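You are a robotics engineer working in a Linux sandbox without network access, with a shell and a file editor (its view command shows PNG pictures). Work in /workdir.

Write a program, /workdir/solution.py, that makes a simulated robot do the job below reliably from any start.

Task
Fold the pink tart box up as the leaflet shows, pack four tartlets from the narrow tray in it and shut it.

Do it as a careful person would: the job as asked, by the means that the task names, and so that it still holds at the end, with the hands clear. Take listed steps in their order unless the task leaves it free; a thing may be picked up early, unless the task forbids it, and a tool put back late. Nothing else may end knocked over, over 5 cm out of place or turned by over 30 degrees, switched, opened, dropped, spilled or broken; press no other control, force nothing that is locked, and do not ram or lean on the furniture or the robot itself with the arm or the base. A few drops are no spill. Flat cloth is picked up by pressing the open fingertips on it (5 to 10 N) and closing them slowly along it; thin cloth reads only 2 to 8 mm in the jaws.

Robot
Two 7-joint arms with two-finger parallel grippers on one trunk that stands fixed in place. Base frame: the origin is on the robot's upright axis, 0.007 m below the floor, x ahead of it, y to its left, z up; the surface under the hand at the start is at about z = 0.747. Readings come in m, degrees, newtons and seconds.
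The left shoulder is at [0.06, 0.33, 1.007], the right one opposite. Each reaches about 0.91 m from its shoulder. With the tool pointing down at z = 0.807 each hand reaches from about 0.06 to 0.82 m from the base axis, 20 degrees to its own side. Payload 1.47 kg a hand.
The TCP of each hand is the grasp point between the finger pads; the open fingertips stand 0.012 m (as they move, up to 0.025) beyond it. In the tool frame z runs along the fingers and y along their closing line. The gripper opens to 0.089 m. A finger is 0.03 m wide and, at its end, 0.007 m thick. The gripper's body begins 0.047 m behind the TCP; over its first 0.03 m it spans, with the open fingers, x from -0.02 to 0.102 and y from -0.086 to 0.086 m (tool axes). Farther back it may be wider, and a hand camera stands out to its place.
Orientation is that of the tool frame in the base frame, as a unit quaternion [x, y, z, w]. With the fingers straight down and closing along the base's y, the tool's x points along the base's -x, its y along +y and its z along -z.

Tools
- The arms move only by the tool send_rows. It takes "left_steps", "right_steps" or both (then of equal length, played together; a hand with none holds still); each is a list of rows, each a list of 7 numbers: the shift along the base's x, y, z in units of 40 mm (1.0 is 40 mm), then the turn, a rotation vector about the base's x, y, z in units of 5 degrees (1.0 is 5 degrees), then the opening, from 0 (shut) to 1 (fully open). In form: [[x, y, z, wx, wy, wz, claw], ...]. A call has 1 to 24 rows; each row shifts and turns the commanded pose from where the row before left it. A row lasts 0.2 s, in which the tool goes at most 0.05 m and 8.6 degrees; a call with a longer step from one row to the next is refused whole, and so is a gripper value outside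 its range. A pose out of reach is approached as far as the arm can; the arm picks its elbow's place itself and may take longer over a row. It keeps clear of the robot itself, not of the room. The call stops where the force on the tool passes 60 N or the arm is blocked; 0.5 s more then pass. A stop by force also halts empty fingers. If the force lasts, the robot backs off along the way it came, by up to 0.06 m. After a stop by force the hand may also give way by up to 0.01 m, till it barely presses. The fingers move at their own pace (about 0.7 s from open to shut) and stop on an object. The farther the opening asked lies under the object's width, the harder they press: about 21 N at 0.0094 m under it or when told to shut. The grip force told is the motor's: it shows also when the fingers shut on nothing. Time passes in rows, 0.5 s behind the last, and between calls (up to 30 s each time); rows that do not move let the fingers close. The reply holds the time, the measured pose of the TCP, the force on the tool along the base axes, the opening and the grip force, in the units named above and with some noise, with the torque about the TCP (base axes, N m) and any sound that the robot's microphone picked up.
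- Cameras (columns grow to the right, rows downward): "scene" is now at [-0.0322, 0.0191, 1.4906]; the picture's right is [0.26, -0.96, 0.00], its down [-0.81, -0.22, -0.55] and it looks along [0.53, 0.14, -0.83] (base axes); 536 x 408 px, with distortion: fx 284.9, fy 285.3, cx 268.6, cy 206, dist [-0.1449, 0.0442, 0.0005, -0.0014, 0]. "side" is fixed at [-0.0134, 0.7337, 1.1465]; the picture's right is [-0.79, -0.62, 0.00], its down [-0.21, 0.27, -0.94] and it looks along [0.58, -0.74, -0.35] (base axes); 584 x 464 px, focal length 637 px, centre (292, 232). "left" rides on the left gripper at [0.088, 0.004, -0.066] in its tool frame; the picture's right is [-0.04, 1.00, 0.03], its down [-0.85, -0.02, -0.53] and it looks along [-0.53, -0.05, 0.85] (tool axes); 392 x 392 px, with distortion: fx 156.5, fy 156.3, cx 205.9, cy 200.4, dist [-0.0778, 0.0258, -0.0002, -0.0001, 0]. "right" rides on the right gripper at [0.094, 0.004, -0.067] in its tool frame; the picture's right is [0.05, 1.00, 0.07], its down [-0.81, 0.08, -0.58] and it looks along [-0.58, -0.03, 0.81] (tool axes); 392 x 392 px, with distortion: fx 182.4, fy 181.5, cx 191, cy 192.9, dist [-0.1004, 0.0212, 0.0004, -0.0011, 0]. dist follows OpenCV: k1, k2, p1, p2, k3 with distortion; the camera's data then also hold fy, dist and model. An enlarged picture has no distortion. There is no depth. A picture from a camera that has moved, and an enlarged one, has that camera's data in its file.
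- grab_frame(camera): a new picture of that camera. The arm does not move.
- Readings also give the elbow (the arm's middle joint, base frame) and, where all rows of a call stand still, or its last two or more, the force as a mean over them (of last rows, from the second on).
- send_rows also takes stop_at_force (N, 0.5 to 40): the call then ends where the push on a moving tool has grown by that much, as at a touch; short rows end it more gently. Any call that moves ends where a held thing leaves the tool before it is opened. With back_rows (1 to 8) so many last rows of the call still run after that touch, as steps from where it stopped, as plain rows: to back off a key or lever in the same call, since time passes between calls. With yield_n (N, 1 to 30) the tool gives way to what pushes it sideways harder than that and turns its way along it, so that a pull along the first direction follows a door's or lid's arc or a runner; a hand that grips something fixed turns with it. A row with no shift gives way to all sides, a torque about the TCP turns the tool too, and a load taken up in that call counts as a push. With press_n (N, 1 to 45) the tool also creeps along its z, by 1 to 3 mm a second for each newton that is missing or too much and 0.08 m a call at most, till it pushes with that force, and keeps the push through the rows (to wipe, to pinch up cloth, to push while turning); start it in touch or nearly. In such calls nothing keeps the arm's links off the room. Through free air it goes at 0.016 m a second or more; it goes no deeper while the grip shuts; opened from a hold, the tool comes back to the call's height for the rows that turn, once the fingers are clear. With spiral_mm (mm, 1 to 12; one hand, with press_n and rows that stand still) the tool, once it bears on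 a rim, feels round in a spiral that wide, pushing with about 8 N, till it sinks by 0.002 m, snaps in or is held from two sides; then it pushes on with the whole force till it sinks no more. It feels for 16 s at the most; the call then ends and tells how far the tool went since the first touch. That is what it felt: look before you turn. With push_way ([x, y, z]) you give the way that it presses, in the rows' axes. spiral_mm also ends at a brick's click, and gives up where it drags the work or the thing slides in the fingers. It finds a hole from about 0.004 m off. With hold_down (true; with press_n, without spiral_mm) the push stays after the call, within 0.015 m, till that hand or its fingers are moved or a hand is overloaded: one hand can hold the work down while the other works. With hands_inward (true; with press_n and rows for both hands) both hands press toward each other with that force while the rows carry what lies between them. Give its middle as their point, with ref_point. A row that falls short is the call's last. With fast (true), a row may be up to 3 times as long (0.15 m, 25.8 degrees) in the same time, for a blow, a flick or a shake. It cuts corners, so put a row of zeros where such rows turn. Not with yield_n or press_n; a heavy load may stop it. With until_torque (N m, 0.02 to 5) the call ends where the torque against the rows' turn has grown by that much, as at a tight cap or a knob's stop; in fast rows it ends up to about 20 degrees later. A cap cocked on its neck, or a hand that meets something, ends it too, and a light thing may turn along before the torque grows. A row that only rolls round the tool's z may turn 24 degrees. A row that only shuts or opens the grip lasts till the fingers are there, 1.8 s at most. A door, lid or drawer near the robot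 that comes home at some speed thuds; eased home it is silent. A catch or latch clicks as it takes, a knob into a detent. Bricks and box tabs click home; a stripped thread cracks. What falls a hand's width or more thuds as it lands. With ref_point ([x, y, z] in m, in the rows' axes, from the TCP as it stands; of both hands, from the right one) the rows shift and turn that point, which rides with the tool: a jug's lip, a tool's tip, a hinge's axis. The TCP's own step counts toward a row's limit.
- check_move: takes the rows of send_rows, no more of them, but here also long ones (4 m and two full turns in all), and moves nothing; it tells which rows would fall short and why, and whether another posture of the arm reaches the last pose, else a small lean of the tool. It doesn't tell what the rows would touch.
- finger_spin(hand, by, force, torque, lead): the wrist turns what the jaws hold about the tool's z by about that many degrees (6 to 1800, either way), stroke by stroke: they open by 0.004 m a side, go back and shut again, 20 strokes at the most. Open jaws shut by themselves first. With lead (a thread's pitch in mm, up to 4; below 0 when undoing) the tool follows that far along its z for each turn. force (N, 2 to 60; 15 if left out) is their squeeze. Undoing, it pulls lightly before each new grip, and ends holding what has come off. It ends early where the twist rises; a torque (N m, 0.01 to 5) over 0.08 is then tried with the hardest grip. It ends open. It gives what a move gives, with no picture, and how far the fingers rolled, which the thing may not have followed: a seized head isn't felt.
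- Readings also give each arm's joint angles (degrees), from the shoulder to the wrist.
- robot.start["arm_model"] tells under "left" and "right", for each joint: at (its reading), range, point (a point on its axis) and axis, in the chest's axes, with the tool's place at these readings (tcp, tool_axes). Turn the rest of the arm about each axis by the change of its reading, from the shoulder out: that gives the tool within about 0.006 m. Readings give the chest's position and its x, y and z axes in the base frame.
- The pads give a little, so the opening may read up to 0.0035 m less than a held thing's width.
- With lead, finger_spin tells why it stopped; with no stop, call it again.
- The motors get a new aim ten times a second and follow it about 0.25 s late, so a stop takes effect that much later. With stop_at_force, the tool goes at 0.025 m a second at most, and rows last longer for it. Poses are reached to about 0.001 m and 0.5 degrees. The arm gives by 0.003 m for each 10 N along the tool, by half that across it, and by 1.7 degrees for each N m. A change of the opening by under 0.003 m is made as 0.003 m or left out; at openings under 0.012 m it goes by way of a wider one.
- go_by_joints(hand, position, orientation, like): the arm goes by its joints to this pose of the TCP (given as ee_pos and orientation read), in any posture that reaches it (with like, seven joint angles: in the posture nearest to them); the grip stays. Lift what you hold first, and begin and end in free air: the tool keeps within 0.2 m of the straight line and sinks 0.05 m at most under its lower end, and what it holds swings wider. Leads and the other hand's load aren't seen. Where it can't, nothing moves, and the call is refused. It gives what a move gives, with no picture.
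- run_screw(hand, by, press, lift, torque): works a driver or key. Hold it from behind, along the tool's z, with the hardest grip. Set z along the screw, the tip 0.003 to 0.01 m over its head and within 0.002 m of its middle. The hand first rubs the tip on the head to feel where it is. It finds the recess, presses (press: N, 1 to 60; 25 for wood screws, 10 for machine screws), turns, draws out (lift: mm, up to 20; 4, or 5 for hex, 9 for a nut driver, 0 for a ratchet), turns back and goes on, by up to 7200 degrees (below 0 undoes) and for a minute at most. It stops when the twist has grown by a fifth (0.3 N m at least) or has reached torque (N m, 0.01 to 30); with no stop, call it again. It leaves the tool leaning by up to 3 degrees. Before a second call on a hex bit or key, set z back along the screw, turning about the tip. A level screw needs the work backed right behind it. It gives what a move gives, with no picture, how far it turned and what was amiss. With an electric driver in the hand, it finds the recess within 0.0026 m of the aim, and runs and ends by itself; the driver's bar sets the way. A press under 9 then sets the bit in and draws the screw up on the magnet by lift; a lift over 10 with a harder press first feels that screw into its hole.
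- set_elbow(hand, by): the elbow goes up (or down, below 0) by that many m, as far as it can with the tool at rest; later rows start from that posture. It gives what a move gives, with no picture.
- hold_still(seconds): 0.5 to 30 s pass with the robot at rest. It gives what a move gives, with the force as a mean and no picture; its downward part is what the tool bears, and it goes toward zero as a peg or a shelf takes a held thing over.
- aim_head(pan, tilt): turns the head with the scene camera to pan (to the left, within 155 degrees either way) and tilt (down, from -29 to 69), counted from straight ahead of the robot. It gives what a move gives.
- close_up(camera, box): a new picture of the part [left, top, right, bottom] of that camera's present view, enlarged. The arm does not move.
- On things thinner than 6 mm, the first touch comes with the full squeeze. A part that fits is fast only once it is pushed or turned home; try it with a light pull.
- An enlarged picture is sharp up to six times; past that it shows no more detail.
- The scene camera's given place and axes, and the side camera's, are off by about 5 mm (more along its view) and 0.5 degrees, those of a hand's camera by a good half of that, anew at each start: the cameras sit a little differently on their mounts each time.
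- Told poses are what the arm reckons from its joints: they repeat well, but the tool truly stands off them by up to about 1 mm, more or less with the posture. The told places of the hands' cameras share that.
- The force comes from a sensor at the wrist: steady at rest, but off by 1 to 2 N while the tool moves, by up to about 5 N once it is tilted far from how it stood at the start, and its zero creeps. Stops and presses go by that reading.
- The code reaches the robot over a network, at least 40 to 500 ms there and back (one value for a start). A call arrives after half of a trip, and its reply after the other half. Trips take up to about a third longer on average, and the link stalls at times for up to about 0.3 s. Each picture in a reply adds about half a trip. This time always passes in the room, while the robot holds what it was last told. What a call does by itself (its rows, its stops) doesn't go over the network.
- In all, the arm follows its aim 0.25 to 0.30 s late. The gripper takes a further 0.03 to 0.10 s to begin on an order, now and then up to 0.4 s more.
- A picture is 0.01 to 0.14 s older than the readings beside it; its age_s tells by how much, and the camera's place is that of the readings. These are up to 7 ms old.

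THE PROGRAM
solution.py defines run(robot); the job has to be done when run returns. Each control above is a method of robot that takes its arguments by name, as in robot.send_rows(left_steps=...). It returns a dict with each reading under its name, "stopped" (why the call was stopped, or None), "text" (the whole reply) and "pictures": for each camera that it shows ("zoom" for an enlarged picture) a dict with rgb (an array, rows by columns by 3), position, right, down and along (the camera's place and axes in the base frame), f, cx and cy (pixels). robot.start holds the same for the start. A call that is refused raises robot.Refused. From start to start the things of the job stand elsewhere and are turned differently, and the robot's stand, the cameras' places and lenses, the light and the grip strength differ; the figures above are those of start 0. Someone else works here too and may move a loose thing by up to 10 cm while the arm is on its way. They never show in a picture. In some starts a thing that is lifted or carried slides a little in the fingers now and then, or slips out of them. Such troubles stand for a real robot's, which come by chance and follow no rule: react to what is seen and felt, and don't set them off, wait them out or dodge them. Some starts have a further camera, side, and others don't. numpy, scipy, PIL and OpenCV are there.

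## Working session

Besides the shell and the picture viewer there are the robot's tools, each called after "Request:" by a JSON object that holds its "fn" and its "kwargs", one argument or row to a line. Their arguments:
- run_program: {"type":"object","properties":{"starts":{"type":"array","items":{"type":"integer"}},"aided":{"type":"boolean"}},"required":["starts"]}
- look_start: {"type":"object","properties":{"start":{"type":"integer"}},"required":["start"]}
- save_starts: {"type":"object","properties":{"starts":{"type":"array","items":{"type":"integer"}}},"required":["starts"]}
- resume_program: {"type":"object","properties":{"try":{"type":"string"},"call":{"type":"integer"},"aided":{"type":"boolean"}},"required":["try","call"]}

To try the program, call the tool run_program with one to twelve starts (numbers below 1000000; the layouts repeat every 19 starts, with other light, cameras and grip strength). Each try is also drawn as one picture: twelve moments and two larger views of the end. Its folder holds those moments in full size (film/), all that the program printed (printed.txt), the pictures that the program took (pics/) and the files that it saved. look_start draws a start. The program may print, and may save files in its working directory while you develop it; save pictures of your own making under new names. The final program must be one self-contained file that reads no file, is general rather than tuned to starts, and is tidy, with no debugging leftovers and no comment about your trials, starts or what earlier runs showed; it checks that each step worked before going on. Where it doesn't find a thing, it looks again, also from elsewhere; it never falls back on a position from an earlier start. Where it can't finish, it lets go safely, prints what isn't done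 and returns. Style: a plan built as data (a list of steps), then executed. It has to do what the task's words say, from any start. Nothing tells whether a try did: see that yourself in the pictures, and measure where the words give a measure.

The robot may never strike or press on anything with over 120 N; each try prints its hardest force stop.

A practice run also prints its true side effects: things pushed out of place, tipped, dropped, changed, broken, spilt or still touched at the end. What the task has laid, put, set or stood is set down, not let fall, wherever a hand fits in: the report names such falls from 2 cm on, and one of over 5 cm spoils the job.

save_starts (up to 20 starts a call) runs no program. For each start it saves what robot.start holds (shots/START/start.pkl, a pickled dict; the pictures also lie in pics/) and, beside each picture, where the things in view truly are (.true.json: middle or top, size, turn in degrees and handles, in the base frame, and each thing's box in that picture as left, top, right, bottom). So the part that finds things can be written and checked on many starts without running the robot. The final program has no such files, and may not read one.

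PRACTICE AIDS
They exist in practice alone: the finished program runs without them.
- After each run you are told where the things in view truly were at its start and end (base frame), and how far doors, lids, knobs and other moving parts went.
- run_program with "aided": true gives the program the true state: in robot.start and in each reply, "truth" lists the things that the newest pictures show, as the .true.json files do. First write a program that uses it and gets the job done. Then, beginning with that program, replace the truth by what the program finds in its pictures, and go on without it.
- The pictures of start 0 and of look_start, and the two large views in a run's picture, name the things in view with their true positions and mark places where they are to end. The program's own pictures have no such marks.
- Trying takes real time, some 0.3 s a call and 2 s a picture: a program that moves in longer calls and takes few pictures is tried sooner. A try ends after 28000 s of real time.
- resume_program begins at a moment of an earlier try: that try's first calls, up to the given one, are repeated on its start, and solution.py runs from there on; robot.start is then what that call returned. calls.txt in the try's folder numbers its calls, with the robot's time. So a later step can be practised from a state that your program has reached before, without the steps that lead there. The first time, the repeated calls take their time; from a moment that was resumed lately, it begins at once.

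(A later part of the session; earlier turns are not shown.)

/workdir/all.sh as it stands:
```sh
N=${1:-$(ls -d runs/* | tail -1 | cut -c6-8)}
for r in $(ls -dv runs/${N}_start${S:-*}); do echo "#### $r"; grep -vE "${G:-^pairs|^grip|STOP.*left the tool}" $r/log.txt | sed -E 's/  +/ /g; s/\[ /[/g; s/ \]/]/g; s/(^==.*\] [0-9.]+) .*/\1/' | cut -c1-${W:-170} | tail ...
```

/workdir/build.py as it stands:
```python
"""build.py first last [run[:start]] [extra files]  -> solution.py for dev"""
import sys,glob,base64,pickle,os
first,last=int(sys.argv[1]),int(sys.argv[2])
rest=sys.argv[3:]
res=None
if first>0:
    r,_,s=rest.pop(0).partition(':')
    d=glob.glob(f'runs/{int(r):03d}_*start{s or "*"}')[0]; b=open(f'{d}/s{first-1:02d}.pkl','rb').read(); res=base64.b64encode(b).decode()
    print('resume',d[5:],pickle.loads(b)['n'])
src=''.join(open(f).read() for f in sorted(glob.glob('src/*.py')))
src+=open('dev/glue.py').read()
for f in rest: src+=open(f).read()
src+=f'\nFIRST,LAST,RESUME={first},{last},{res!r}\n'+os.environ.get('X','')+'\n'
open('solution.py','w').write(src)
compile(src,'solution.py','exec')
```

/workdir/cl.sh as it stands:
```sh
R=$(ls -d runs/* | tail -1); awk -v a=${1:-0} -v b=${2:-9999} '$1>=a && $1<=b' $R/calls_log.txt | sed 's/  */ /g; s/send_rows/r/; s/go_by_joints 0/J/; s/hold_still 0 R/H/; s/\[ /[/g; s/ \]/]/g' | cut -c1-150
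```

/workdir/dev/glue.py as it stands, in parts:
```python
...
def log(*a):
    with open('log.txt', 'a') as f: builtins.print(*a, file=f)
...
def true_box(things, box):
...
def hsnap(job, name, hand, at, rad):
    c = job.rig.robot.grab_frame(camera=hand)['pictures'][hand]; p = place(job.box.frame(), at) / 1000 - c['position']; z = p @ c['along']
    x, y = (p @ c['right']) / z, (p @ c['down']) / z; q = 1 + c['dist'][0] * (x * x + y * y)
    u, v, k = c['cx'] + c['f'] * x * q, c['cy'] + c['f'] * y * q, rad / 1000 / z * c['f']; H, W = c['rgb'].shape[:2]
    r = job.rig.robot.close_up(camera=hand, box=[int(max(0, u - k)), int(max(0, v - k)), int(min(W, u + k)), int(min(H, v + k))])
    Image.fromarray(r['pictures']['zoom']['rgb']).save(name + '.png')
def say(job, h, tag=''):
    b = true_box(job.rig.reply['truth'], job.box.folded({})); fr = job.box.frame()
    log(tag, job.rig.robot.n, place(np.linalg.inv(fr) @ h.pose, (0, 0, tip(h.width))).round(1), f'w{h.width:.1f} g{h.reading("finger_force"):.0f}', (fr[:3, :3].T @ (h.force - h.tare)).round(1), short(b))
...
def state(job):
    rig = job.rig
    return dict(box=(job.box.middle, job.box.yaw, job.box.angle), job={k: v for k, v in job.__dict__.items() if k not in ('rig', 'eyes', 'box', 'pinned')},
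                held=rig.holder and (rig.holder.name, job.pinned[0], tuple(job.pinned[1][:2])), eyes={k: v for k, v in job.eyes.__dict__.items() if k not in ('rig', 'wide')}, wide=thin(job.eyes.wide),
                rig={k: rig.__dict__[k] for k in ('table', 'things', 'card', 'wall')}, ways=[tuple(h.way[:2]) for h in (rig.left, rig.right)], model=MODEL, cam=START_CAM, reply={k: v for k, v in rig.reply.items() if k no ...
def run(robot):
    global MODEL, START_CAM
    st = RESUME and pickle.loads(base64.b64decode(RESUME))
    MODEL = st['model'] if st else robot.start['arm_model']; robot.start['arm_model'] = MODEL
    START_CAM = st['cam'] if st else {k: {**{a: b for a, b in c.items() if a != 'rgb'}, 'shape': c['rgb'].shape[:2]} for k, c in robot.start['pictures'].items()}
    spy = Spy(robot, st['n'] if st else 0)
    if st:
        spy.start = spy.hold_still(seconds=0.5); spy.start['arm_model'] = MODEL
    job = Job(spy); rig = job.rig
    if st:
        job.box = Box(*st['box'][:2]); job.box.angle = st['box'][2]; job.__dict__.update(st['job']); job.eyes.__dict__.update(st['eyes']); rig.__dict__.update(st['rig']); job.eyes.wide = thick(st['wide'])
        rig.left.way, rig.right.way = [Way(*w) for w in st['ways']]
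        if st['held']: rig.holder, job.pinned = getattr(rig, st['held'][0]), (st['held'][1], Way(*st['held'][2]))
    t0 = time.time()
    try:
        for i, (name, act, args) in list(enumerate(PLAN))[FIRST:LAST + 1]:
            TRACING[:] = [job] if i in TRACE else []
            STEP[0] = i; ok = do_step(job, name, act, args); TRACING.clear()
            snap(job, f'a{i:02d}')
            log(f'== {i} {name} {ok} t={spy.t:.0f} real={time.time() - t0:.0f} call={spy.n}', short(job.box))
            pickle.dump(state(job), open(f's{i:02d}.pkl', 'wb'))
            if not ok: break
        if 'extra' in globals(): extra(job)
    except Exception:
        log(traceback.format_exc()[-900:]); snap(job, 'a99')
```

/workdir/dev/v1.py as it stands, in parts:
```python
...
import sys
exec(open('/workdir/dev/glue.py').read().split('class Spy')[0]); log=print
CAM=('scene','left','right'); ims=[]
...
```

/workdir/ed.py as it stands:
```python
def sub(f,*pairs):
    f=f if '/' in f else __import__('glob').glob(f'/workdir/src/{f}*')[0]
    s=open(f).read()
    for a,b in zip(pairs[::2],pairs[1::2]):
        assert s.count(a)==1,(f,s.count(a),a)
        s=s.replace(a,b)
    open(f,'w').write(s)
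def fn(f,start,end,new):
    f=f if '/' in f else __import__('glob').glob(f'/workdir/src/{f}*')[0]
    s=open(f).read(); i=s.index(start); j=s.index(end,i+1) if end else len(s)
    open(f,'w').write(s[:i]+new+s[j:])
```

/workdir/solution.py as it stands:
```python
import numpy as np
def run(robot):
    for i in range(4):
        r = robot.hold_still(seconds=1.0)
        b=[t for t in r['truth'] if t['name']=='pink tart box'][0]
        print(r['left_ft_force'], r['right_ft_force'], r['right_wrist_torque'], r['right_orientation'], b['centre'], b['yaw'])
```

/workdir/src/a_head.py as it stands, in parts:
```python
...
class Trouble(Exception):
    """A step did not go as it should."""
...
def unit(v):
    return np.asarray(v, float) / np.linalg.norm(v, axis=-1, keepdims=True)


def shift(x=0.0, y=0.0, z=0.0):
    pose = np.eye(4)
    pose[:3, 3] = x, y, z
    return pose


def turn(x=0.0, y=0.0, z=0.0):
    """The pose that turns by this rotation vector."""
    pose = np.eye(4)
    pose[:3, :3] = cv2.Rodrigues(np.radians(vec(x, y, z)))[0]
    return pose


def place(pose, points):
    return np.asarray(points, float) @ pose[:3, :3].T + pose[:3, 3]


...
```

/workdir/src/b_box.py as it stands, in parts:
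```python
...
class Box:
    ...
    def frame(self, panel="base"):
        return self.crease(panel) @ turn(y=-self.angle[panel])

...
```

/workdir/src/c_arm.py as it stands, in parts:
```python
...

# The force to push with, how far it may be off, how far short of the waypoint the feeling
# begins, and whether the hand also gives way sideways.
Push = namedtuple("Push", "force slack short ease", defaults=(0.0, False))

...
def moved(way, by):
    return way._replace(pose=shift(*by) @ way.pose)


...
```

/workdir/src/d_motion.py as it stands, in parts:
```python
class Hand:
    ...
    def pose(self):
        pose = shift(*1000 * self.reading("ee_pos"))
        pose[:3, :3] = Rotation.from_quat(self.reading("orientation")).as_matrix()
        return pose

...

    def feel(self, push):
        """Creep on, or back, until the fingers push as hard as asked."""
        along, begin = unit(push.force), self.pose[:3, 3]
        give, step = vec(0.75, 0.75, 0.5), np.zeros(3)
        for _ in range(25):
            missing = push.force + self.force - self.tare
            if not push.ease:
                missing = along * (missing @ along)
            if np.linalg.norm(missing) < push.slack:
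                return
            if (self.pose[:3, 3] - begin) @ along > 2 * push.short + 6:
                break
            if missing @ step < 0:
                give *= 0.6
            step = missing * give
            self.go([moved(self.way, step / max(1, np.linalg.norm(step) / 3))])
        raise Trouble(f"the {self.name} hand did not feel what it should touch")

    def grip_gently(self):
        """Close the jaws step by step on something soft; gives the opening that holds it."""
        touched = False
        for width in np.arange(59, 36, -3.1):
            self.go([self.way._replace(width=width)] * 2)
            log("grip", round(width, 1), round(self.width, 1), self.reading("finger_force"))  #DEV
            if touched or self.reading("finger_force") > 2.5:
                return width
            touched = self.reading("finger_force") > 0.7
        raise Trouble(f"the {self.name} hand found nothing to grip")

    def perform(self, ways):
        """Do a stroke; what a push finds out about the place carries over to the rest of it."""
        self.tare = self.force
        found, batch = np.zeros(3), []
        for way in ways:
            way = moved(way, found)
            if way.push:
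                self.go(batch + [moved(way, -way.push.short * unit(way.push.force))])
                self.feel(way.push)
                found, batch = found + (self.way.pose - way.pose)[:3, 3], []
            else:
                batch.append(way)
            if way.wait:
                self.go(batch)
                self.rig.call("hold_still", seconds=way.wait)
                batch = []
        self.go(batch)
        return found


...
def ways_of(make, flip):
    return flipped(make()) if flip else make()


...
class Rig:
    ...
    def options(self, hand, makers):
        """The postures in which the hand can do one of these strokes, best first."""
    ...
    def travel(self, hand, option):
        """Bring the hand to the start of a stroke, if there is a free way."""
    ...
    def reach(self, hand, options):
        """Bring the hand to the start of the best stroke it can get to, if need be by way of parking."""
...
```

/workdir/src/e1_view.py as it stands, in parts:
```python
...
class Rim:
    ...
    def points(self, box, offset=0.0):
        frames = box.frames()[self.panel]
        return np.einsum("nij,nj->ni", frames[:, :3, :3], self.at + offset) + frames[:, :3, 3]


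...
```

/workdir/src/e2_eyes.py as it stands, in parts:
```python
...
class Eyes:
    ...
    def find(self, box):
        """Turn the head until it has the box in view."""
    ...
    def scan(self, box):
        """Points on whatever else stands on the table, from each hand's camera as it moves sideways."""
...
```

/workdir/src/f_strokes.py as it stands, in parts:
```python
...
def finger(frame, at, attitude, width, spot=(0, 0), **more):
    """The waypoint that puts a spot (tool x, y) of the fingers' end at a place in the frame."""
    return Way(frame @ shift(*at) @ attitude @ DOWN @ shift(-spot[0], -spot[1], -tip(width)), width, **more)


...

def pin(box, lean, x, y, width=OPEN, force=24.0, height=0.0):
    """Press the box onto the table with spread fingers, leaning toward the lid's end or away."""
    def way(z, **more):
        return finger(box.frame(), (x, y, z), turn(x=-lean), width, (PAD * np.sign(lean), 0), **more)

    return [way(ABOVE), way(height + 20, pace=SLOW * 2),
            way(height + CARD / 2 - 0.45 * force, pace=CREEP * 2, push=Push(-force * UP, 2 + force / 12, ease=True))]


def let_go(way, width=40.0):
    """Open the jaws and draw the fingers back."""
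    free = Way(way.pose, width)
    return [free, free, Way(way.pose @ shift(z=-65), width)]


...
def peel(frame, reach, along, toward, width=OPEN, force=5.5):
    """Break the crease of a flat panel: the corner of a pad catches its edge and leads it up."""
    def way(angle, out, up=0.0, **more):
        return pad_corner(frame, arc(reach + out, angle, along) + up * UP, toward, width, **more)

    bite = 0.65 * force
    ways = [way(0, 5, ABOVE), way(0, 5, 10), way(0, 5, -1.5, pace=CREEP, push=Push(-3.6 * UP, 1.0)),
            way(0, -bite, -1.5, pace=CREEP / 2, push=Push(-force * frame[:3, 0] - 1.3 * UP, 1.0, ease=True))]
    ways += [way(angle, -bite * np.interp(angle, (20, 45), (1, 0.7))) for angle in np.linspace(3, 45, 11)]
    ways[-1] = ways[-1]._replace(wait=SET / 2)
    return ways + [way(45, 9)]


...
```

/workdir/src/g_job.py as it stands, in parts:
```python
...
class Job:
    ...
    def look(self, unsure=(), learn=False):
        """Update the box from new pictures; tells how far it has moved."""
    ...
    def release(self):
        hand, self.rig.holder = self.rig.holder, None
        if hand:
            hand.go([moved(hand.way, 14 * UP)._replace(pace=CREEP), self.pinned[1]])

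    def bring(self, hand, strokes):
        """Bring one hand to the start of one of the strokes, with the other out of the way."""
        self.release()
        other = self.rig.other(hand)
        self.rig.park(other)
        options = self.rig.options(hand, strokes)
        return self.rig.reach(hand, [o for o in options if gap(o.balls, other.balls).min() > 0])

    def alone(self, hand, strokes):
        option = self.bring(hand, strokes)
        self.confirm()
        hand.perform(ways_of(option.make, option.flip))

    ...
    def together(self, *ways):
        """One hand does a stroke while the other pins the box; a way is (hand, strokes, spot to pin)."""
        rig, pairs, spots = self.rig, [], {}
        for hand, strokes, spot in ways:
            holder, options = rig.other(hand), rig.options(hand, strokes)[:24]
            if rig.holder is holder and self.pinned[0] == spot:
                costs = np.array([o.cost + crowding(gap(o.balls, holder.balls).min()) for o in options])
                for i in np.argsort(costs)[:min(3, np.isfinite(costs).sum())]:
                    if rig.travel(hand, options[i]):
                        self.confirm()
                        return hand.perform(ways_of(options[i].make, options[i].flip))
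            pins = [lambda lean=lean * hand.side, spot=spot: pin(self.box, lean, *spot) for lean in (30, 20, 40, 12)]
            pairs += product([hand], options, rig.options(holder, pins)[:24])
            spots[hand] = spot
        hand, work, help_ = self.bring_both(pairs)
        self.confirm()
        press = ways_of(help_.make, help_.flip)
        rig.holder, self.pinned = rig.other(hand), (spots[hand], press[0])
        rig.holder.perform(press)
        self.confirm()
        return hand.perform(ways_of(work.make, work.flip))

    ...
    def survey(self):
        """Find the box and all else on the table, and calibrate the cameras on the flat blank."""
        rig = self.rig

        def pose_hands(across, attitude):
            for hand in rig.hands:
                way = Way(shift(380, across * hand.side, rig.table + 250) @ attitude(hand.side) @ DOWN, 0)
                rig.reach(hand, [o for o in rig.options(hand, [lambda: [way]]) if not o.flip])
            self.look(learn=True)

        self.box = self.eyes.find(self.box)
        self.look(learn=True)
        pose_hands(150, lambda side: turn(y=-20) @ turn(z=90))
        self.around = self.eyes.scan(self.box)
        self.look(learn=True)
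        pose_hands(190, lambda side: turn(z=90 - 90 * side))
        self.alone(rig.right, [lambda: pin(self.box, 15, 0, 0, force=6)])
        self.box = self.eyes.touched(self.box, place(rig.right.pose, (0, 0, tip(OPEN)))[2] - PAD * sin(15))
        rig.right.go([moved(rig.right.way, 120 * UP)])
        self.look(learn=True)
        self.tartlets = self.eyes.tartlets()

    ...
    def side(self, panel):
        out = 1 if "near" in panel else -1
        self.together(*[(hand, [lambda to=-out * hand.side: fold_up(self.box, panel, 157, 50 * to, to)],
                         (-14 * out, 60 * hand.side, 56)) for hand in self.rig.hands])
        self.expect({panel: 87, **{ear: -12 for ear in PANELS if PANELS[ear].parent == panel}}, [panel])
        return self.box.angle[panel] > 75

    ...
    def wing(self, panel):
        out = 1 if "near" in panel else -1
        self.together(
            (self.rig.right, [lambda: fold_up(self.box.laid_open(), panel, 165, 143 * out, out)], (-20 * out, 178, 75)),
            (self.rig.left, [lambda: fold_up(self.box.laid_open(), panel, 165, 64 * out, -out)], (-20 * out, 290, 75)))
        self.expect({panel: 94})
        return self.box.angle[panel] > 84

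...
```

Request:
{"fn": "resume_program", "kwargs": {
  "try": "048_start12",
  "call": 76,
  "aided": true
}}

```text
start 12: the program ran to its end; ended at 92 s after 4 calls; force stops 0; side effects: party box is still touched; party box right side is still touched; picture: runs/049_start12/film.png
truly, at the start (base frame, m): pink tart box middle [0.527, -0.195, 0.74], turned -175.0 degrees; tartlet middle [0.478, 0.125, 0.755], turned -68.0 degrees; pink tart box inside top [0.527, -0.197, 0.741], turned -175.0 degrees; tartlet middle [0.616, 0.15, 0.755], turned 0.0 degrees; tartlet middle [0.533, 0.156, 0.755], turned -179.0 degrees; tartlet middle [0.711, 0.155, 0.755], turned -173.0 degrees; pink tart box front wall middle [0.517, -0.079, 0.74], turned to -0.0 degrees (shut 90.0, open 0.0); pink tart box right front ear middle [0.405, -0.089, 0.74], turned to -0.0 degrees (shut 90.0, open 0.0); pink tart box wall top middle [0.514, -0.05, 0.74], turned to -0.0 degrees (shut 90.0, open 0.0); pink tart box right side middle [0.414, -0.205, 0.74], turned to -0.0 degrees (shut 90.0, open 0.0); pink tart box inner wall middle [0.512, -0.021, 0.74], turned to -0.0 degrees (shut 90.0, open 0.0); pump barrel middle [0.498, 0.242, 0.765], turned -75.0 degrees; pink tart box left front ear middle [0.629, -0.07, 0.74], turned to -0.0 degrees (shut 90.0, open 0.0); pink tart box left side middle [0.64, -0.186, 0.74], turned to -0.0 degrees (shut 90.0, open 0.0); pink tart box back wall middle [0.537, -0.312, 0.74], turned to -0.0 degrees (shut 90.0, open 0.0); pink tart box right back ear middle [0.424, -0.321, 0.74], turned to 0.0 degrees (shut 90.0, open 0.0)
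truly, at the end (base frame, m): pink tart box middle [0.538, -0.196, 0.74], turned -176.0 degrees; tartlet middle [0.478, 0.125, 0.755], turned -68.0 degrees; pink tart box inside top [0.538, -0.198, 0.741], turned -176.0 degrees; tartlet middle [0.616, 0.15, 0.755], turned 0.0 degrees; tartlet middle [0.533, 0.156, 0.755], turned -179.0 degrees; tartlet middle [0.711, 0.155, 0.755], turned -173.0 degrees; pink tart box right side middle [0.425, -0.204, 0.74], turned to -0.0 degrees (shut 90.0, open 0.0); pink tart box back wall middle [0.545, -0.313, 0.74], turned to 0.0 degrees (shut 90.0, open 0.0); pink tart box right front ear middle [0.418, -0.087, 0.74], turned to 0.0 degrees (shut 90.0, open 0.0); pink tart box left side middle [0.65, -0.189, 0.74], turned to 0.0 degrees (shut 90.0, open 0.0); pink tart box left back ear middle [0.658, -0.305, 0.74], turned to 0.0 degrees (shut 90.0, open 0.0); pink tart box front wall middle [0.53, -0.08, 0.74], turned to 0.0 degrees (shut 90.0, open 0.0); pink tart box right back ear middle [0.432, -0.319, 0.74], turned to 0.0 degrees (shut 90.0, open 0.0); pink tart box wall top middle [0.528, -0.051, 0.74], turned to -0.0 degrees (shut 90.0, open 0.0); pink tart box inner wall middle [0.526, -0.022, 0.74], turned to -0.0 degrees (shut 90.0, open 0.0); pink tart box lid middle [0.552, -0.426, 0.74], turned to -0.0 degrees (shut 90.0, open 0.0)
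truly, parts that move: pink tart box front wall turns from 90 (shut) to 0 (open) degrees: -0 at the start, -0 to -0 on the way, 0 at the end; pink tart box right front ear turns from 90 (shut) to 0 (open) degrees: -0 at the start, -0 to -0 on the way, 0 at the end; pink tart box wall top turns from 90 (shut) to 0 (open) degrees: -0 at the start, -0 to -0 on the way, -0 at the end; pink tart box right side turns from 90 (shut) to 0 (open) degrees: -0 at the start, -0 to -0 on the way, -0 at the end; pink tart box inner wall turns from 90 (shut) to 0 (open) degrees: -0 at the start, -0 to -0 on the way, -0 at the end; pink tart box left front ear turns from 90 (shut) to 0 (open) degrees: -0 at the start, -0 to -0 on the way, 0 at the end; pink tart box left side turns from 90 (shut) to 0 (open) degrees: -0 at the start, -0 to -0 on the way, 0 at the end; pink tart box back wall turns from 90 (shut) to 0 (open) degrees: -0 at the start, -0 to -0 on the way, 0 at the end
[-4.3, 1.2, 2.4] [1.1, -0.3, 18.8] [-0.14, -0.12, -0.17] [0.725, -0.667, -0.119, -0.123] [0.537, -0.196, 0.74] -176.0
[-4.2, 1.3, 2.5] [1.2, -0.3, 18.7] [-0.13, -0.12, -0.16] [0.725, -0.667, -0.119, -0.123] [0.537, -0.196, 0.74] -176.0
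[-4.1, 1.3, 2.4] [1.3, -0.2, 18.6] [-0.15, -0.12, -0.16] [0.725, -0.667, -0.119, -0.124] [0.538, -0.196, 0.74] -176.0
[-4.2, 1.1, 2.4] [1.3, -0.3, 18.6] [-0.14, -0.13, -0.16] [0.725, -0.667, -0.118, -0.123] [0.538, -0.196, 0.74] -176.0
```

```bash
cd /workdir && cat > dev/x.py <<'EOF'
def extra(job):
    rig=job.rig; h=rig.right
    for width,lean,force in ((56,20,24),(OPEN,20,24),(OPEN,3,24),(OPEN,20,40),(0,20,24)):
        o=job.bring(h,[lambda: pin(job.box,lean,0,0,width,force)])
        job.box=true_box(rig.reply['truth'],job.box); ways=ways_of(o.make,o.flip)
        h.perform(ways); log('--',width,lean,force); say(job,h)
        sg=1 if job.box.middle[0]<530 else -1
        for i in range(6):
            h.go([moved(h.way,(3*sg,0,0))._replace(pace=1.5)]); say(job,h)
        h.go([moved(h.way,14*UP)._replace(pace=CREEP),ways[0]]); say(job,h)
EOF
python3 build.py 1 0 48:12 dev/x.py
```

```text
resume 048_start12 55
```

Request:
{"fn": "resume_program", "kwargs": {
  "try": "048_start12",
  "call": 55,
  "aided": true
}}

```text
start 12: the program ran to its end; ended at 140 s after 57 calls; force stops 0; side effects: none; picture: runs/050_start12/film.png
truly, at the start (base frame, m): pink tart box middle [0.527, -0.195, 0.74], turned -175.0 degrees; tartlet middle [0.478, 0.125, 0.755], turned -68.0 degrees; pink tart box inside top [0.527, -0.197, 0.741], turned -175.0 degrees; tartlet middle [0.616, 0.15, 0.755], turned 0.0 degrees; tartlet middle [0.533, 0.156, 0.755], turned -179.0 degrees; tartlet middle [0.711, 0.155, 0.755], turned -173.0 degrees; pink tart box front wall middle [0.517, -0.079, 0.74], turned to -0.0 degrees (shut 90.0, open 0.0); pink tart box right front ear middle [0.405, -0.089, 0.74], turned to -0.0 degrees (shut 90.0,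 open 0.0); pink tart box wall top middle [0.514, -0.05, 0.74], turned to -0.0 degrees (shut 90.0, open 0.0); pink tart box right side middle [0.414, -0.205, 0.74], turned to -0.0 degrees (shut 90.0, open 0.0); pink tart box inner wall middle [0.512, -0.021, 0.74], turned to -0.0 degrees (shut 90.0, open 0.0); pump barrel middle [0.498, 0.242, 0.765], turned -75.0 degrees; pink tart box left front ear middle [0.629, -0.07, 0.74], turned to -0.0 degrees (shut 90.0, open 0.0); pink tart box left side middle [0.64, -0.186, 0.74], turned to -0.0 degrees (shut 90.0, open 0.0); pink tart box back wall middle [0.537, -0.312, 0.74], turned to -0.0 degrees (shut 90.0, open 0.0); pink tart box right back ear middle [0.424, -0.321, 0.74], turned to 0.0 degrees (shut 90.0, open 0.0)
truly, at the end (base frame, m): pink tart box middle [0.515, -0.195, 0.74], turned -174.0 degrees; tartlet middle [0.478, 0.125, 0.755], turned -68.0 degrees; pink tart box inside top [0.515, -0.196, 0.741], turned -174.0 degrees; tartlet middle [0.616, 0.15, 0.755], turned 0.0 degrees; tartlet middle [0.533, 0.156, 0.755], turned -179.0 degrees; tartlet middle [0.711, 0.155, 0.755], turned -173.0 degrees; pink tart box left side middle [0.627, -0.183, 0.74], turned to 0.0 degrees (shut 90.0, open 0.0); pink tart box front wall middle [0.503, -0.079, 0.74], turned to 0.0 degrees (shut 90.0, open 0.0); pink tart box back wall middle [0.527, -0.311, 0.74], turned to -0.0 degrees (shut 90.0, open 0.0); pink tart box right side middle [0.402, -0.206, 0.74], turned to 0.0 degrees (shut 90.0, open 0.0); pink tart box wall top middle [0.5, -0.05, 0.74], turned to -0.0 degrees (shut 90.0, open 0.0); pink tart box left front ear middle [0.615, -0.068, 0.74], turned to 0.0 degrees (shut 90.0, open 0.0); pink tart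 box left back ear middle [0.639, -0.299, 0.74], turned to 0.0 degrees (shut 90.0, open 0.0); pink tart box inner wall middle [0.497, -0.021, 0.74], turned to -0.0 degrees (shut 90.0, open 0.0); pink tart box right front ear middle [0.391, -0.09, 0.74], turned to 0.0 degrees (shut 90.0, open 0.0); pink tart box right back ear middle [0.414, -0.322, 0.74], turned to 0.0 degrees (shut 90.0, open 0.0)
truly, parts that move: pink tart box front wall turns from 90 (shut) to 0 (open) degrees: -0 at the start, -0 to -0 on the way, 0 at the end; pink tart box right front ear turns from 90 (shut) to 0 (open) degrees: -0 at the start, -0 to -0 on the way, 0 at the end; pink tart box wall top turns from 90 (shut) to 0 (open) degrees: -0 at the start, -0 to -0 on the way, -0 at the end; pink tart box right side turns from 90 (shut) to 0 (open) degrees: -0 at the start, -0 to -0 on the way, 0 at the end; pink tart box inner wall turns from 90 (shut) to 0 (open) degrees: -0 at the start, -0 to -0 on the way, -0 at the end; pink tart box left front ear turns from 90 (shut) to 0 (open) degrees: -0 at the start, -0 to -0 on the way, 0 at the end; pink tart box left side turns from 90 (shut) to 0 (open) degrees: -0 at the start, -0 to -0 on the way, 0 at the end; pink tart box back wall turns from 90 (shut) to 0 (open) degrees: -0 at the start, -0 to -0 on the way, -0 at the end
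```

```bash
cd /workdir && bash all.sh
```

```text
#### runs/050_start12
-- 56 20 24
 60 [-4.2 -14.4 5.6] w57.6 g8 [3.1 -0.5 23.3] [532. -194.5 740.] 184.9 
 61 [-6.2 -14.4 5.5] w57.6 g7 [3.7 -0.3 23.5] [533.9 -194.4 740.] 184.9 
 62 [-9.2 -14.5 5.4] w57.6 g7 [3.6 -0.8 23.4] [536.9 -194.3 740.] 184.9 
 63 [-12.1 -14.3 5.4] w57.6 g7 [3.6 0.1 22.8] [539.6 -194.3 740.] 184.8 
 64 [-15.3 -13.9 5.4] w57.6 g7 [3.6 -0. 22.8] [542.7 -194.2 740.] 184.9 
 65 [-18.2 -13.7 5.4] w57.6 g7 [3.4 0.1 22.8] [545.6 -193.9 740.] 184.8 
 66 [-21.4 -13.3 5.5] w57.6 g7 [3.3 -0.6 22.3] [549. -194.3 740.] 184.8 
 68 [-0.4 -14.2 90.2] w54.8 g0 [0.2 0.2 -0.2] [545.3 -194.6 740.] 184.8 
-- 88.7 20 24
 72 [-3.8 -14.5 5.7] w89.2 g1 [1.8 -0.3 22.8] [549.6 -193.6 740.] 184.8 
 73 [-1.8 -14.8 5.4] w89.5 g2 [-0.2 -1.3 20.8] [549.6 -193.6 740.] 184.8 
 74 [0.2 -14.4 4.9] w90.0 g3 [-2.1 -1. 18.1] [549.1 -194.1 740.] 184.9 
 75 [2.4 -14.2 4.8] w90.5 g3 [-2.4 -0.4 17.8] [547.4 -194.6 740.] 185.0 
 76 [5.5 -14.2 4.6] w90.5 g3 [-2.7 0.3 18.8] [544.6 -195. 740.] 185.0 
 77 [8.6 -14.3 4.8] w90.5 g2 [-2.8 0.3 18.4] [541.7 -195.2 740.] 185.1 
 78 [11.7 -14.3 4.7] w90.5 g3 [-2.9 0.2 18.1] [538.4 -195.5 740.] 185.2 
 80 [0.8 -14.8 91.] w88.8 g0 [-0.2 -0.1 -0.2] [530.7 -195.5 740.] 185.1 
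-- 88.7 3 24
 83 [-4. -15.8 1.4] w89.2 g1 [1.7 -0.1 22.1] [535.3 -194.1 740.] 185.1 
 84 [-2.7 -16.1 1.1] w89.5 g1 [0.1 0.4 20.8] [535.3 -194.1 740.] 185.1 
 85 [-1. -16.4 0.6] w90.0 g3 [-1.5 1.1 19.] [535.3 -194.1 740.] 185.1 
 86 [1.6 -16.5 0.4] w90.0 g3 [-2.6 0.5 17.3] [532.9 -194.2 740.] 185.1 
 87 [5.1 -16.7 0.1] w90.5 g3 [-2.5 0.6 17.7] [529.7 -194.1 740.] 185.1 
 88 [7.5 -16.8 0.1] w90.5 g3 [-2.5 0.5 17.8] [527.2 -194.4 740.] 185.2 
 89 [10.7 -17.3 0.4] w90.5 g3 [-2.3 0.8 18.1] [524.1 -194.1 740.] 185.1 
 91 [-0.3 -14.2 85.8] w88.8 g0 [0.2 -0.1 -0.2] [516.3 -195.4 740.] 185.4 
-- 88.7 20 40
 94 [-6.2 -14.4 5.4] w89.5 g1 [3. -1.2 35.8] [522.9 -193.7 740.] 185.4 
 95 [-8.1 -14.6 5.4] w89.5 g1 [6.2 -0.4 37.5] [524.9 -193.4 740.] 185.4 
 96 [-11. -14.6 5.4] w89.5 g2 [6.1 -0.5 37.4] [527.7 -193.4 740.] 185.4 
 97 [-13.6 -14.2 5.4] w89.5 g1 [5.7 -0.2 37.3] [530.4 -193.2 740.] 185.4 
 98 [-16.8 -14.5 5.3] w89.5 g1 [5.9 -0.4 36.7] [533.7 -193.2 740.] 185.4 
 99 [-18.9 -13.7 5.4] w89.5 g2 [5.3 -1.5 35.] [535.7 -193.4 740.] 185.4 
 100 [-22.6 -13.7 5.2] w89.5 g1 [5.3 -0.3 33.8] [539.7 -193.2 740.] 185.4 
 101 [0.6 -13.4 90.] w88.8 g0 [0.2 -0.2 -0.1] [532.7 -195.5 740.] 185.6 
-- 0 20 24
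 105 [-4.2 -13.9 5.] w0.0 g22 [2.7 0.1 21.6] [537.3 -194.8 740.] 185.6 
 106 [-4.2 -13.9 5.1] w0.0 g22 [-2.1 -0.7 20.6] [537.3 -194.8 740.] 185.6 
 107 [-1.3 -13.7 5.1] w0.0 g21 [-3. -0.1 20.5] [534.3 -195.1 740.] 185.6 
 108 [1.3 -14.1 5.5] w0.0 g22 [-3. -0.1 20.3] [531.8 -195.1 740.] 185.5 
 109 [3.7 -14.3 5.2] w0.0 g22 [-2.8 -0.1 20.3] [529.3 -195.1 740.] 185.6 
 110 [7.3 -14.5 5.3] w0.0 g22 [-3. 0.3 20.5] [526. -195.1 740.] 185.6 
 111 [10.5 -14.9 5.2] w0.0 g22 [-3.3 0. 20.4] [522.7 -195.1 740.] 185.6 
 112 [0.5 -13.6 90.3] w0.0 g23 [0.2 -0.4 0.3] [514.8 -194.9 740.] 185.8 
```

```bash
cd /workdir
cat > /tmp/e.py <<'EOF'
from ed import *
sub('c_','''# The force to push with, how far it may be off, how far short of the waypoint the feeling
# begins, and whether the hand also gives way sideways.
Push = namedtuple("Push", "force slack short ease", defaults=(0.0, False))''','''# The force to push with, how far it may be off, how far the hand may creep on to find it,
# and whether it also gives way sideways.
Push = namedtuple("Push", "force slack travel ease", defaults=(6.0, False))''')
fn('d_','    def feel(self, push):','    def grip_gently','''    def feel(self, push):
        """Creep on, or back, until the fingers push as hard as asked."""
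        along, begin = unit(push.force), self.pose[:3, 3]
        give, step = vec(0.8, 0.8, 0.5), np.zeros(3)
        for _ in range(25):
            missing = push.force + self.force - self.tare
            lack = missing @ along
            sideways = (missing - lack * along) * push.ease
            if abs(lack) < push.slack and np.linalg.norm(sideways) < 0.7 + push.slack / 5:
                return
            if (self.pose[:3, 3] - begin) @ along > push.travel:
                break
            missing = lack * along + sideways
            give = np.minimum(give * 1.4 ** np.sign(missing * step), (2, 2, 0.6))
            step = missing * give
            self.go([moved(self.way, step / max(1, np.linalg.norm(step) / 4))])
        raise Trouble(f"the {self.name} hand did not feel what it should touch")

''')
sub('d_','''                self.go(batch + [moved(way, -way.push.short * unit(way.push.force))])
''','''                # An arm that presses down strays outward from its shoulder.
                outward = unit((way.pose[:3, 3] - self.arm.points[1]) * (1, 1, 0))
                self.go(batch + [moved(way, 0.17 * way.push.force[2] * outward)])
''')
fn('f_','def pin(','def let_go','''def pin(box, lean, x, y, width=OPEN, force=26.0):
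    """Press the box onto the table with spread fingers, leaning toward the lid's end or away."""
    def way(z, **more):
        return finger(box.frame(), (x, y, z), turn(x=-lean), width, (PAD * np.sign(lean), 0), **more)

    return [way(ABOVE), way(2), way(CARD / 2 - 0.47 * force, push=Push(-force * UP, 2 + force / 12, 8, True))]


''')
sub('f_','push=Push(-force * frame[:3, 0] - 1.3 * UP, 1.0, ease=True)','push=Push(-force * frame[:3, 0] - 1.3 * UP, 0.8, 22, True)')
sub('g_','''            hand.go([moved(hand.way, 14 * UP)._replace(pace=CREEP), self.pinned[1]])''','''            hand.go(self.pinned[1])''',
'(spots[hand], press[0])','(spots[hand], press[-2::-1])',
'(-14 * out, 60 * hand.side, 56))','(-14 * out, 52 * hand.side, 56, 38))','157, 50 * to, to)','157, 42 * to, to)',
'(-20 * out, 178, 75)','(-20 * out, 178, 75, 36)','(-20 * out, 290, 75)','(-20 * out, 290, 75, 36)')
fn('g_','        def pose_hands(','        self.alone(rig.right, [lambda: pin','''        def hover(hand, attitude):
            return [Way(shift(380, 160 * hand.side, rig.table + 250) @ attitude @ DOWN, 0)]

        self.box = self.eyes.find(self.box)
        self.look(learn=True)
        for hand in rig.hands:
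            ahead = rig.options(hand, [lambda: hover(hand, turn(y=-20) @ turn(z=90))])
            rig.reach(hand, [option for option in ahead if not option.flip])
        self.look(learn=True)
        self.around = self.eyes.scan(self.box)
        self.look(learn=True)
        for hand in rig.hands:
            across = rig.options(hand, [lambda: [moved(way, (0, 40 * hand.side, 0)) for way in hover(hand, turn())]])
            any(rig.travel(hand, option) for option in across[:4])
        self.look(learn=True)
''')
sub('/workdir/dev/glue.py',"tuple(job.pinned[1][:2]))","[tuple(w[:2]) for w in job.pinned[1]])","(st['held'][1], Way(*st['held'][2]))","(st['held'][1], [Way(*w) for w in st['held'][2]])")
sub('e1',' - 0.0)',')')
EOF
PYTHONPATH=. python3 /tmp/e.py; X="CHEAT=True" python3 build.py 1 19 48:12; ls shots | tr '\n' ' '; ls shots/0 shots/0/pics
```

```text
resume 048_start12 55
0 1 10 11 12 13 14 15 16 17 18 2 3 4 5 6 7 8 9 shots/0:
pics
start.pkl

shots/0/pics:
000_left.json
000_left.png
000_left.true.json
000_right.json
000_right.png
000_right.true.json
000_scene.json
000_scene.png
000_scene.true.json
000_side.json
000_side.png
000_side.true.jsonTraceback (most recent call last):
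  File "/tmp/e.py", line 62, in <module>
    sub('e1',' - 0.0)',')')
    ~~~^^^^^^^^^^^^^^^^^^^^
  File "/workdir/ed.py", line 5, in sub
    assert s.count(a)==1,(f,s.count(a),a)
           ^^^^^^^^^^^^^
AssertionError: ('/workdir/src/e1_view.py', 0, ' - 0.0)')
```

Request:
{"fn": "resume_program", "kwargs": {
  "try": "048_start12",
  "call": 55,
  "aided": true
}}

```text
start 12: the program ran to its end; ended at 141 s after 52 calls; force stops 0; side effects: party box is still touched; picture: runs/051_start12/film.png
truly, at the start (base frame, m): pink tart box middle [0.527, -0.195, 0.74], turned -175.0 degrees; tartlet middle [0.478, 0.125, 0.755], turned -68.0 degrees; pink tart box inside top [0.527, -0.197, 0.741], turned -175.0 degrees; tartlet middle [0.616, 0.15, 0.755], turned 0.0 degrees; tartlet middle [0.533, 0.156, 0.755], turned -179.0 degrees; tartlet middle [0.711, 0.155, 0.755], turned -173.0 degrees; pink tart box front wall middle [0.517, -0.079, 0.74], turned to -0.0 degrees (shut 90.0, open 0.0); pink tart box right front ear middle [0.405, -0.089, 0.74], turned to -0.0 degrees (shut 90.0, open 0.0); pink tart box wall top middle [0.514, -0.05, 0.74], turned to -0.0 degrees (shut 90.0, open 0.0); pink tart box right side middle [0.414, -0.205, 0.74], turned to -0.0 degrees (shut 90.0, open 0.0); pink tart box inner wall middle [0.512, -0.021, 0.74], turned to -0.0 degrees (shut 90.0, open 0.0); pump barrel middle [0.498, 0.242, 0.765], turned -75.0 degrees; pink tart box left front ear middle [0.629, -0.07, 0.74], turned to -0.0 degrees (shut 90.0, open 0.0); pink tart box left side middle [0.64, -0.186, 0.74], turned to -0.0 degrees (shut 90.0, open 0.0); pink tart box back wall middle [0.537, -0.312, 0.74], turned to -0.0 degrees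 (shut 90.0, open 0.0); pink tart box right back ear middle [0.424, -0.321, 0.74], turned to 0.0 degrees (shut 90.0, open 0.0)
truly, at the end (base frame, m): pink tart box middle [0.532, -0.196, 0.74], turned -175.0 degrees; tartlet middle [0.478, 0.125, 0.755], turned -68.0 degrees; pink tart box inside top [0.532, -0.197, 0.741], turned -175.0 degrees; tartlet middle [0.616, 0.15, 0.755], turned 0.0 degrees; tartlet middle [0.533, 0.156, 0.755], turned -179.0 degrees; tartlet middle [0.711, 0.155, 0.755], turned -173.0 degrees; pink tart box back wall middle [0.541, -0.313, 0.74], turned to 0.0 degrees (shut 90.0, open 0.0); pink tart box left side middle [0.644, -0.187, 0.74], turned to 0.0 degrees (shut 90.0, open 0.0); pink tart box right side middle [0.419, -0.205, 0.74], turned to 0.0 degrees (shut 90.0, open 0.0); pink tart box left back ear middle [0.653, -0.303, 0.74], turned to 0.0 degrees (shut 90.0, open 0.0); pink tart box right back ear middle [0.428, -0.321, 0.74], turned to 0.0 degrees (shut 90.0, open 0.0); pink tart box front wall middle [0.522, -0.08, 0.74], turned to 0.0 degrees (shut 90.0, open 0.0); pink tart box right front ear middle [0.41, -0.089, 0.74], turned to -0.0 degrees (shut 90.0, open 0.0); pink tart box wall top middle [0.52, -0.051, 0.74], turned to -0.0 degrees (shut 90.0, open 0.0); pink tart box lid middle [0.55, -0.425, 0.74], turned to -0.0 degrees (shut 90.0, open 0.0); pink tart box inner wall middle [0.518, -0.022, 0.74], turned to -0.0 degrees (shut 90.0, open 0.0)
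truly, parts that move: pink tart box front wall turns from 90 (shut) to 0 (open) degrees: -0 at the start, -0 to -0 on the way, 0 at the end; pink tart box right front ear turns from 90 (shut) to 0 (open) degrees: -0 at the start, -0 to -0 on the way, -0 at the end; pink tart box wall top turns from 90 (shut) to 0 (open) degrees: -0 at the start, -0 to -0 on the way, -0 at the end; pink tart box right side turns from 90 (shut) to 0 (open) degrees: -0 at the start, -0 to 0.2 on the way, 0 at the end; pink tart box inner wall turns from 90 (shut) to 0 (open) degrees: -0 at the start, -0 to -0 on the way, -0 at the end; pink tart box left front ear turns from 90 (shut) to 0 (open) degrees: -0 at the start, -0 to -0 on the way, -0 at the end; pink tart box left side turns from 90 (shut) to 0 (open) degrees: -0 at the start, -0 to -0 on the way, 0 at the end; pink tart box back wall turns from 90 (shut) to 0 (open) degrees: -0 at the start, -0 to -0 on the way, 0 at the end
```

```bash
cd /workdir && bash all.sh
```

```text
#### runs/051_start12
 look 87 0.64 [-0.5 1.2 0.4 -0.] ns=62/0 nfe=-12/0 nbe=-12/0
 look 106 0.63 [-0.5 1.4 0.4 -0.] ns=62/0 nfe=-12/-0 nbe=-12/0
== 1 raise the near side False t=139 real=115 call=107 [531.2 -194.7 740.4] 184.5
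```

```bash
cd /workdir && sed -i 's/ - 0.0)/)/' src/e2_eyes.py; grep pairs runs/051*/log.txt; bash cl.sh 58 104
```

```text
pairs 2.8 left (20, (-14, 52, 56, 38)) [  3.  14.   1. 121.  27.  49.  70.] [ 52.  29.   2. 102.   7.  36. 134.] gap 15.0
58 r 1 R 1.4 [330.3 339. 1029.9] [0. -0.1 -0.2] 0.0 [545.2 -238.4 850.8] [-0.7 0. 0.1] 55.9
59 J L 3.3 [422. -178.3 843.] [0.2 0.4 -0.1] 0.0 [545.5 -237.5 850.8] [-0.6 0. 0.1] 55.9
60 r 1 L 1.6 [421.6 -178.5 843.2] [0.3 0.1 -0.4] 88.8 [545.4 -237.5 850.9] [-0.5 -0.1 0.] 55.9
64 r 11 R 4.9 [421. -178.6 843.6] [0.1 0.2 -0.4] 88.8 [545. -238.3 765.7] [-3.7 0.7 29.4] 58.0
65 r 1 R 1.1 [420.9 -178.5 843.6] [0.1 0.3 -0.4] 88.8 [544.6 -238.2 765.4] [-5.2 0. 35.1] 58.8
66 r 1 R 0.9 [421. -178.5 843.6] [0.1 0.1 -0.3] 88.8 [543.1 -238.2 764.9] [-0.4 1.5 33.7] 60.0
70 r 11 L 4.4 [422.2 -178.5 757.9] [0.5 0.4 1.6] 88.8 [543. -238.2 764.9] [-0.5 1.3 33.8] 60.0
71 r 1 L 1.0 [422.3 -178.6 757.5] [-0.1 1.1 3.7] 88.8 [542.9 -238.2 764.9] [-0.5 1.3 33.6] 60.0
72 r 4 L 1.6 [428.7 -179.3 757.3] [-2.8 0.5 4.8] 88.8 [542.9 -238.2 764.9] [-0.5 1.3 33.7] 60.0
73 r 1 L 1.1 [429.7 -178.6 757.6] [-3.1 -1.5 1.7] 88.8 [543. -238.2 764.9] [-0.3 1.4 33.7] 60.0
74 r 1 L 1.0 [430. -178.7 757.3] [-6.3 0.3 2.9] 88.8 [543. -238.3 764.9] [0. 1.4 33.4] 60.0
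75 r 1 L 0.9 [430.4 -178. 757.3] [-4.5 -0.7 0.3] 88.8 [543.2 -238.3 764.9] [0.1 1.4 33.5] 60.0
76 r 1 L 1.0 [430.5 -177.9 757.4] [-4.4 -0.5 0.5] 88.8 [543.3 -238.4 764.9] [0.2 1.2 33.3] 60.0
77 r 1 L 1.0 [430.7 -177.9 757.2] [-5. 0.4 1.8] 88.8 [543.3 -238.4 764.9] [0.4 1.2 33.2] 60.0
78 r 1 L 1.0 [430.8 -177.9 757.1] [-6.1 0. 2.1] 88.8 [543.3 -238.4 764.9] [0.5 1.2 33.1] 60.0
79 r 1 L 1.0 [431.1 -177.7 757.4] [-4.7 -0.7 0.4] 88.8 [543.5 -238.4 764.8] [0.5 1.3 33.1] 59.5
80 r 11 L 3.8 [449.7 -176.5 797.2] [0.3 -0.3 0.] 88.8 [543.4 -238.5 764.8] [0.2 1.1 33.2] 59.5
81 H 2.7 [449.7 -176.4 797.1] [0.2 -0.2 0.3] 88.8 [543.4 -238.5 764.8] [0.1 1. 33.2] 59.5
82 r 20 L 4.8 [521.9 -170.6 777.] [-0.3 0.3 0.1] 88.8 [543.3 -238.6 764.8] [-0.2 0.9 33.5] 59.5
83 H 4.7 [521.8 -170.6 777.4] [-0.1 0.5 0.1] 88.8 [543.3 -238.6 764.8] [-0.1 1. 33.4] 59.5
84 r 4 L 2.4 [476.6 -173.9 845.8] [-0.3 0.3 0.6] 88.8 [543.3 -238.6 764.8] [0.1 0.9 33.1] 59.5
88 J L 3.7 [425.7 -178.5 841.9] [0.1 0.1 -0.2] 88.8 [543.3 -238.6 764.8] [-0.1 0.8 33.4] 59.5
92 r 11 L 4.3 [425.6 -178.4 757.6] [0.8 0.9 2.8] 88.8 [543.3 -238.6 764.8] [-0.1 0.8 33.3] 59.5
93 r 4 L 1.6 [430.9 -179.2 757.3] [-2.7 0.5 4.5] 88.8 [543.3 -238.6 764.8] [0.1 0.7 33.1] 59.5
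94 r 1 L 1.0 [431.3 -179. 757.3] [-4.4 -0.9 2.3] 88.8 [543.3 -238.6 764.8] [0.1 0.7 33.1] 59.5
95 r 1 L 1.0 [431.7 -178.8 757.5] [-4.3 -1.3 0.8] 88.8 [543.4 -238.6 764.8] [0.3 0.9 33.1] 59.5
96 r 1 L 1.0 [432.1 -178.9 757.2] [-7.2 1.8 2.7] 88.8 [543.6 -238.7 764.8] [1. 0.8 32.5] 59.5
97 r 1 L 1.0 [432.3 -178.4 757.8] [-3.8 -1.3 0.2] 88.8 [543.7 -238.8 764.7] [1.1 0.9 32.5] 59.5
98 r 1 L 1.0 [432.4 -178.5 757.5] [-5.2 0.4 1.1] 88.8 [543.7 -238.8 764.7] [1.3 1. 32.4] 59.5
99 r 11 L 3.1 [450.8 -176.2 796.5] [0. 0.5 -0.2] 88.8 [543.7 -238.9 764.7] [1. 0.8 32.7] 59.5
100 H 2.7 [451.6 -176.5 796.9] [0.1 0.4 -0.3] 88.8 [543.7 -238.9 764.7] [0.8 0.8 32.8] 59.5
101 r 20 L 5.7 [523.1 -170.4 776.6] [0.1 0.1 -0.1] 88.8 [543.6 -238.9 764.7] [0.5 0.9 32.8] 59.5
102 H 4.7 [523.1 -170.4 776.7] [0.2 0.1 0.1] 88.8 [543.6 -239. 764.7] [0.5 0.9 32.7] 59.5
103 r 4 L 1.7 [476.9 -173.8 846.2] [-0.2 0.4 0.4] 88.8 [543.6 -239. 764.7] [0.5 0.9 33.] 59.5
```

```bash
cd /workdir && cat > dev/x.py <<'EOF'
def extra(job):
    rig=job.rig; h=rig.left
    for g in rig.hands: g.way=Way(g.pose,g.width)
    h.tare=vec(0.2,0.2,-0.4); job.box=true_box(rig.reply['truth'],job.box)
    log((np.linalg.inv(job.box.frame())@h.pose).round(2).tolist())
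    for c in ((15,44.3),(-15,44.3),(15,-44.3),(-15,-44.3)): log(c,place(np.linalg.inv(job.box.frame())@h.pose,(*c,12)))
    hsnap(job,'b0','left',(140,-42,0),30); hsnap(job,'b1','right',(140,-42,0),30); say(job,h)
    for i in range(12):
        h.go([moved(h.way,0.5*UP)]); say(job,h)
        if i==3: hsnap(job,'b2','left',(140,-42,0),30)
EOF
python3 build.py 1 0 48:12 dev/x.py
```

```text
resume 048_start12 55
```

Request:
{"fn": "resume_program", "kwargs": {
  "try": "051_start12",
  "call": 79,
  "aided": true
}}

```text
start 12: the program ran to its end; ended at 104 s after 19 calls; force stops 0; side effects: party box is still touched; picture: runs/052_start12/film.png
truly, at the start (base frame, m): pink tart box middle [0.527, -0.195, 0.74], turned -175.0 degrees; tartlet middle [0.478, 0.125, 0.755], turned -68.0 degrees; pink tart box inside top [0.527, -0.197, 0.741], turned -175.0 degrees; tartlet middle [0.616, 0.15, 0.755], turned 0.0 degrees; tartlet middle [0.533, 0.156, 0.755], turned -179.0 degrees; tartlet middle [0.711, 0.155, 0.755], turned -173.0 degrees; pink tart box front wall middle [0.517, -0.079, 0.74], turned to -0.0 degrees (shut 90.0, open 0.0); pink tart box right front ear middle [0.405, -0.089, 0.74], turned to -0.0 degrees (shut 90.0, open 0.0); pink tart box wall top middle [0.514, -0.05, 0.74], turned to -0.0 degrees (shut 90.0, open 0.0); pink tart box right side middle [0.414, -0.205, 0.74], turned to -0.0 degrees (shut 90.0, open 0.0); pink tart box inner wall middle [0.512, -0.021, 0.74], turned to -0.0 degrees (shut 90.0, open 0.0); pump barrel middle [0.498, 0.242, 0.765], turned -75.0 degrees; pink tart box left front ear middle [0.629, -0.07, 0.74], turned to -0.0 degrees (shut 90.0, open 0.0); pink tart box left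 side middle [0.64, -0.186, 0.74], turned to -0.0 degrees (shut 90.0, open 0.0); pink tart box back wall middle [0.537, -0.312, 0.74], turned to -0.0 degrees (shut 90.0, open 0.0); pink tart box right back ear middle [0.424, -0.321, 0.74], turned to 0.0 degrees (shut 90.0, open 0.0)
truly, at the end (base frame, m): pink tart box middle [0.531, -0.196, 0.74], turned -175.0 degrees; tartlet middle [0.478, 0.125, 0.755], turned -68.0 degrees; pink tart box inside top [0.532, -0.197, 0.741], turned -175.0 degrees; tartlet middle [0.616, 0.15, 0.755], turned 0.0 degrees; tartlet middle [0.533, 0.156, 0.755], turned -179.0 degrees; tartlet middle [0.711, 0.155, 0.755], turned -173.0 degrees; pink tart box right side middle [0.419, -0.205, 0.741], turned to 0.9 degrees (shut 90.0, open 0.0); pink tart box back wall middle [0.541, -0.312, 0.74], turned to 0.0 degrees (shut 90.0, open 0.0); pink tart box right front ear middle [0.41, -0.089, 0.741], turned to 0.0 degrees (shut 90.0, open 0.0); pink tart box left side middle [0.644, -0.187, 0.74], turned to 0.0 degrees (shut 90.0, open 0.0); pink tart box left back ear middle [0.653, -0.303, 0.74], turned to 0.0 degrees (shut 90.0, open 0.0); pink tart box front wall middle [0.522, -0.08, 0.74], turned to 0.0 degrees (shut 90.0, open 0.0); pink tart box right back ear middle [0.428, -0.32, 0.741], turned to 0.0 degrees (shut 90.0, open 0.0); pink tart box wall top middle [0.52, -0.05, 0.74], turned to -0.0 degrees (shut 90.0, open 0.0); pink tart box inner wall middle [0.518, -0.021, 0.74], turned to -0.0 degrees (shut 90.0, open 0.0); pink tart box lid middle [0.55, -0.425, 0.74], turned to -0.0 degrees (shut 90.0, open 0.0)
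truly, parts that move: pink tart box front wall turns from 90 (shut) to 0 (open) degrees: -0 at the start, -0 to -0 on the way, 0 at the end; pink tart box right front ear turns from 90 (shut) to 0 (open) degrees: -0 at the start, -0 to -0 on the way, 0 at the end; pink tart box wall top turns from 90 (shut) to 0 (open) degrees: -0 at the start, -0 to -0 on the way, -0 at the end; pink tart box right side turns from 90 (shut) to 0 (open) degrees: -0 at the start, -0 to 3.4 on the way, 0.9 at the end; pink tart box inner wall turns from 90 (shut) to 0 (open) degrees: -0 at the start, -0 to -0 on the way, -0 at the end; pink tart box left front ear turns from 90 (shut) to 0 (open) degrees: -0 at the start, -0 to -0 on the way, 0 at the end; pink tart box left side turns from 90 (shut) to 0 (open) degrees: -0 at the start, -0 to -0 on the way, 0 at the end; pink tart box back wall turns from 90 (shut) to 0 (open) degrees: -0 at the start, -0 to -0 on the way, 0 at the end
```

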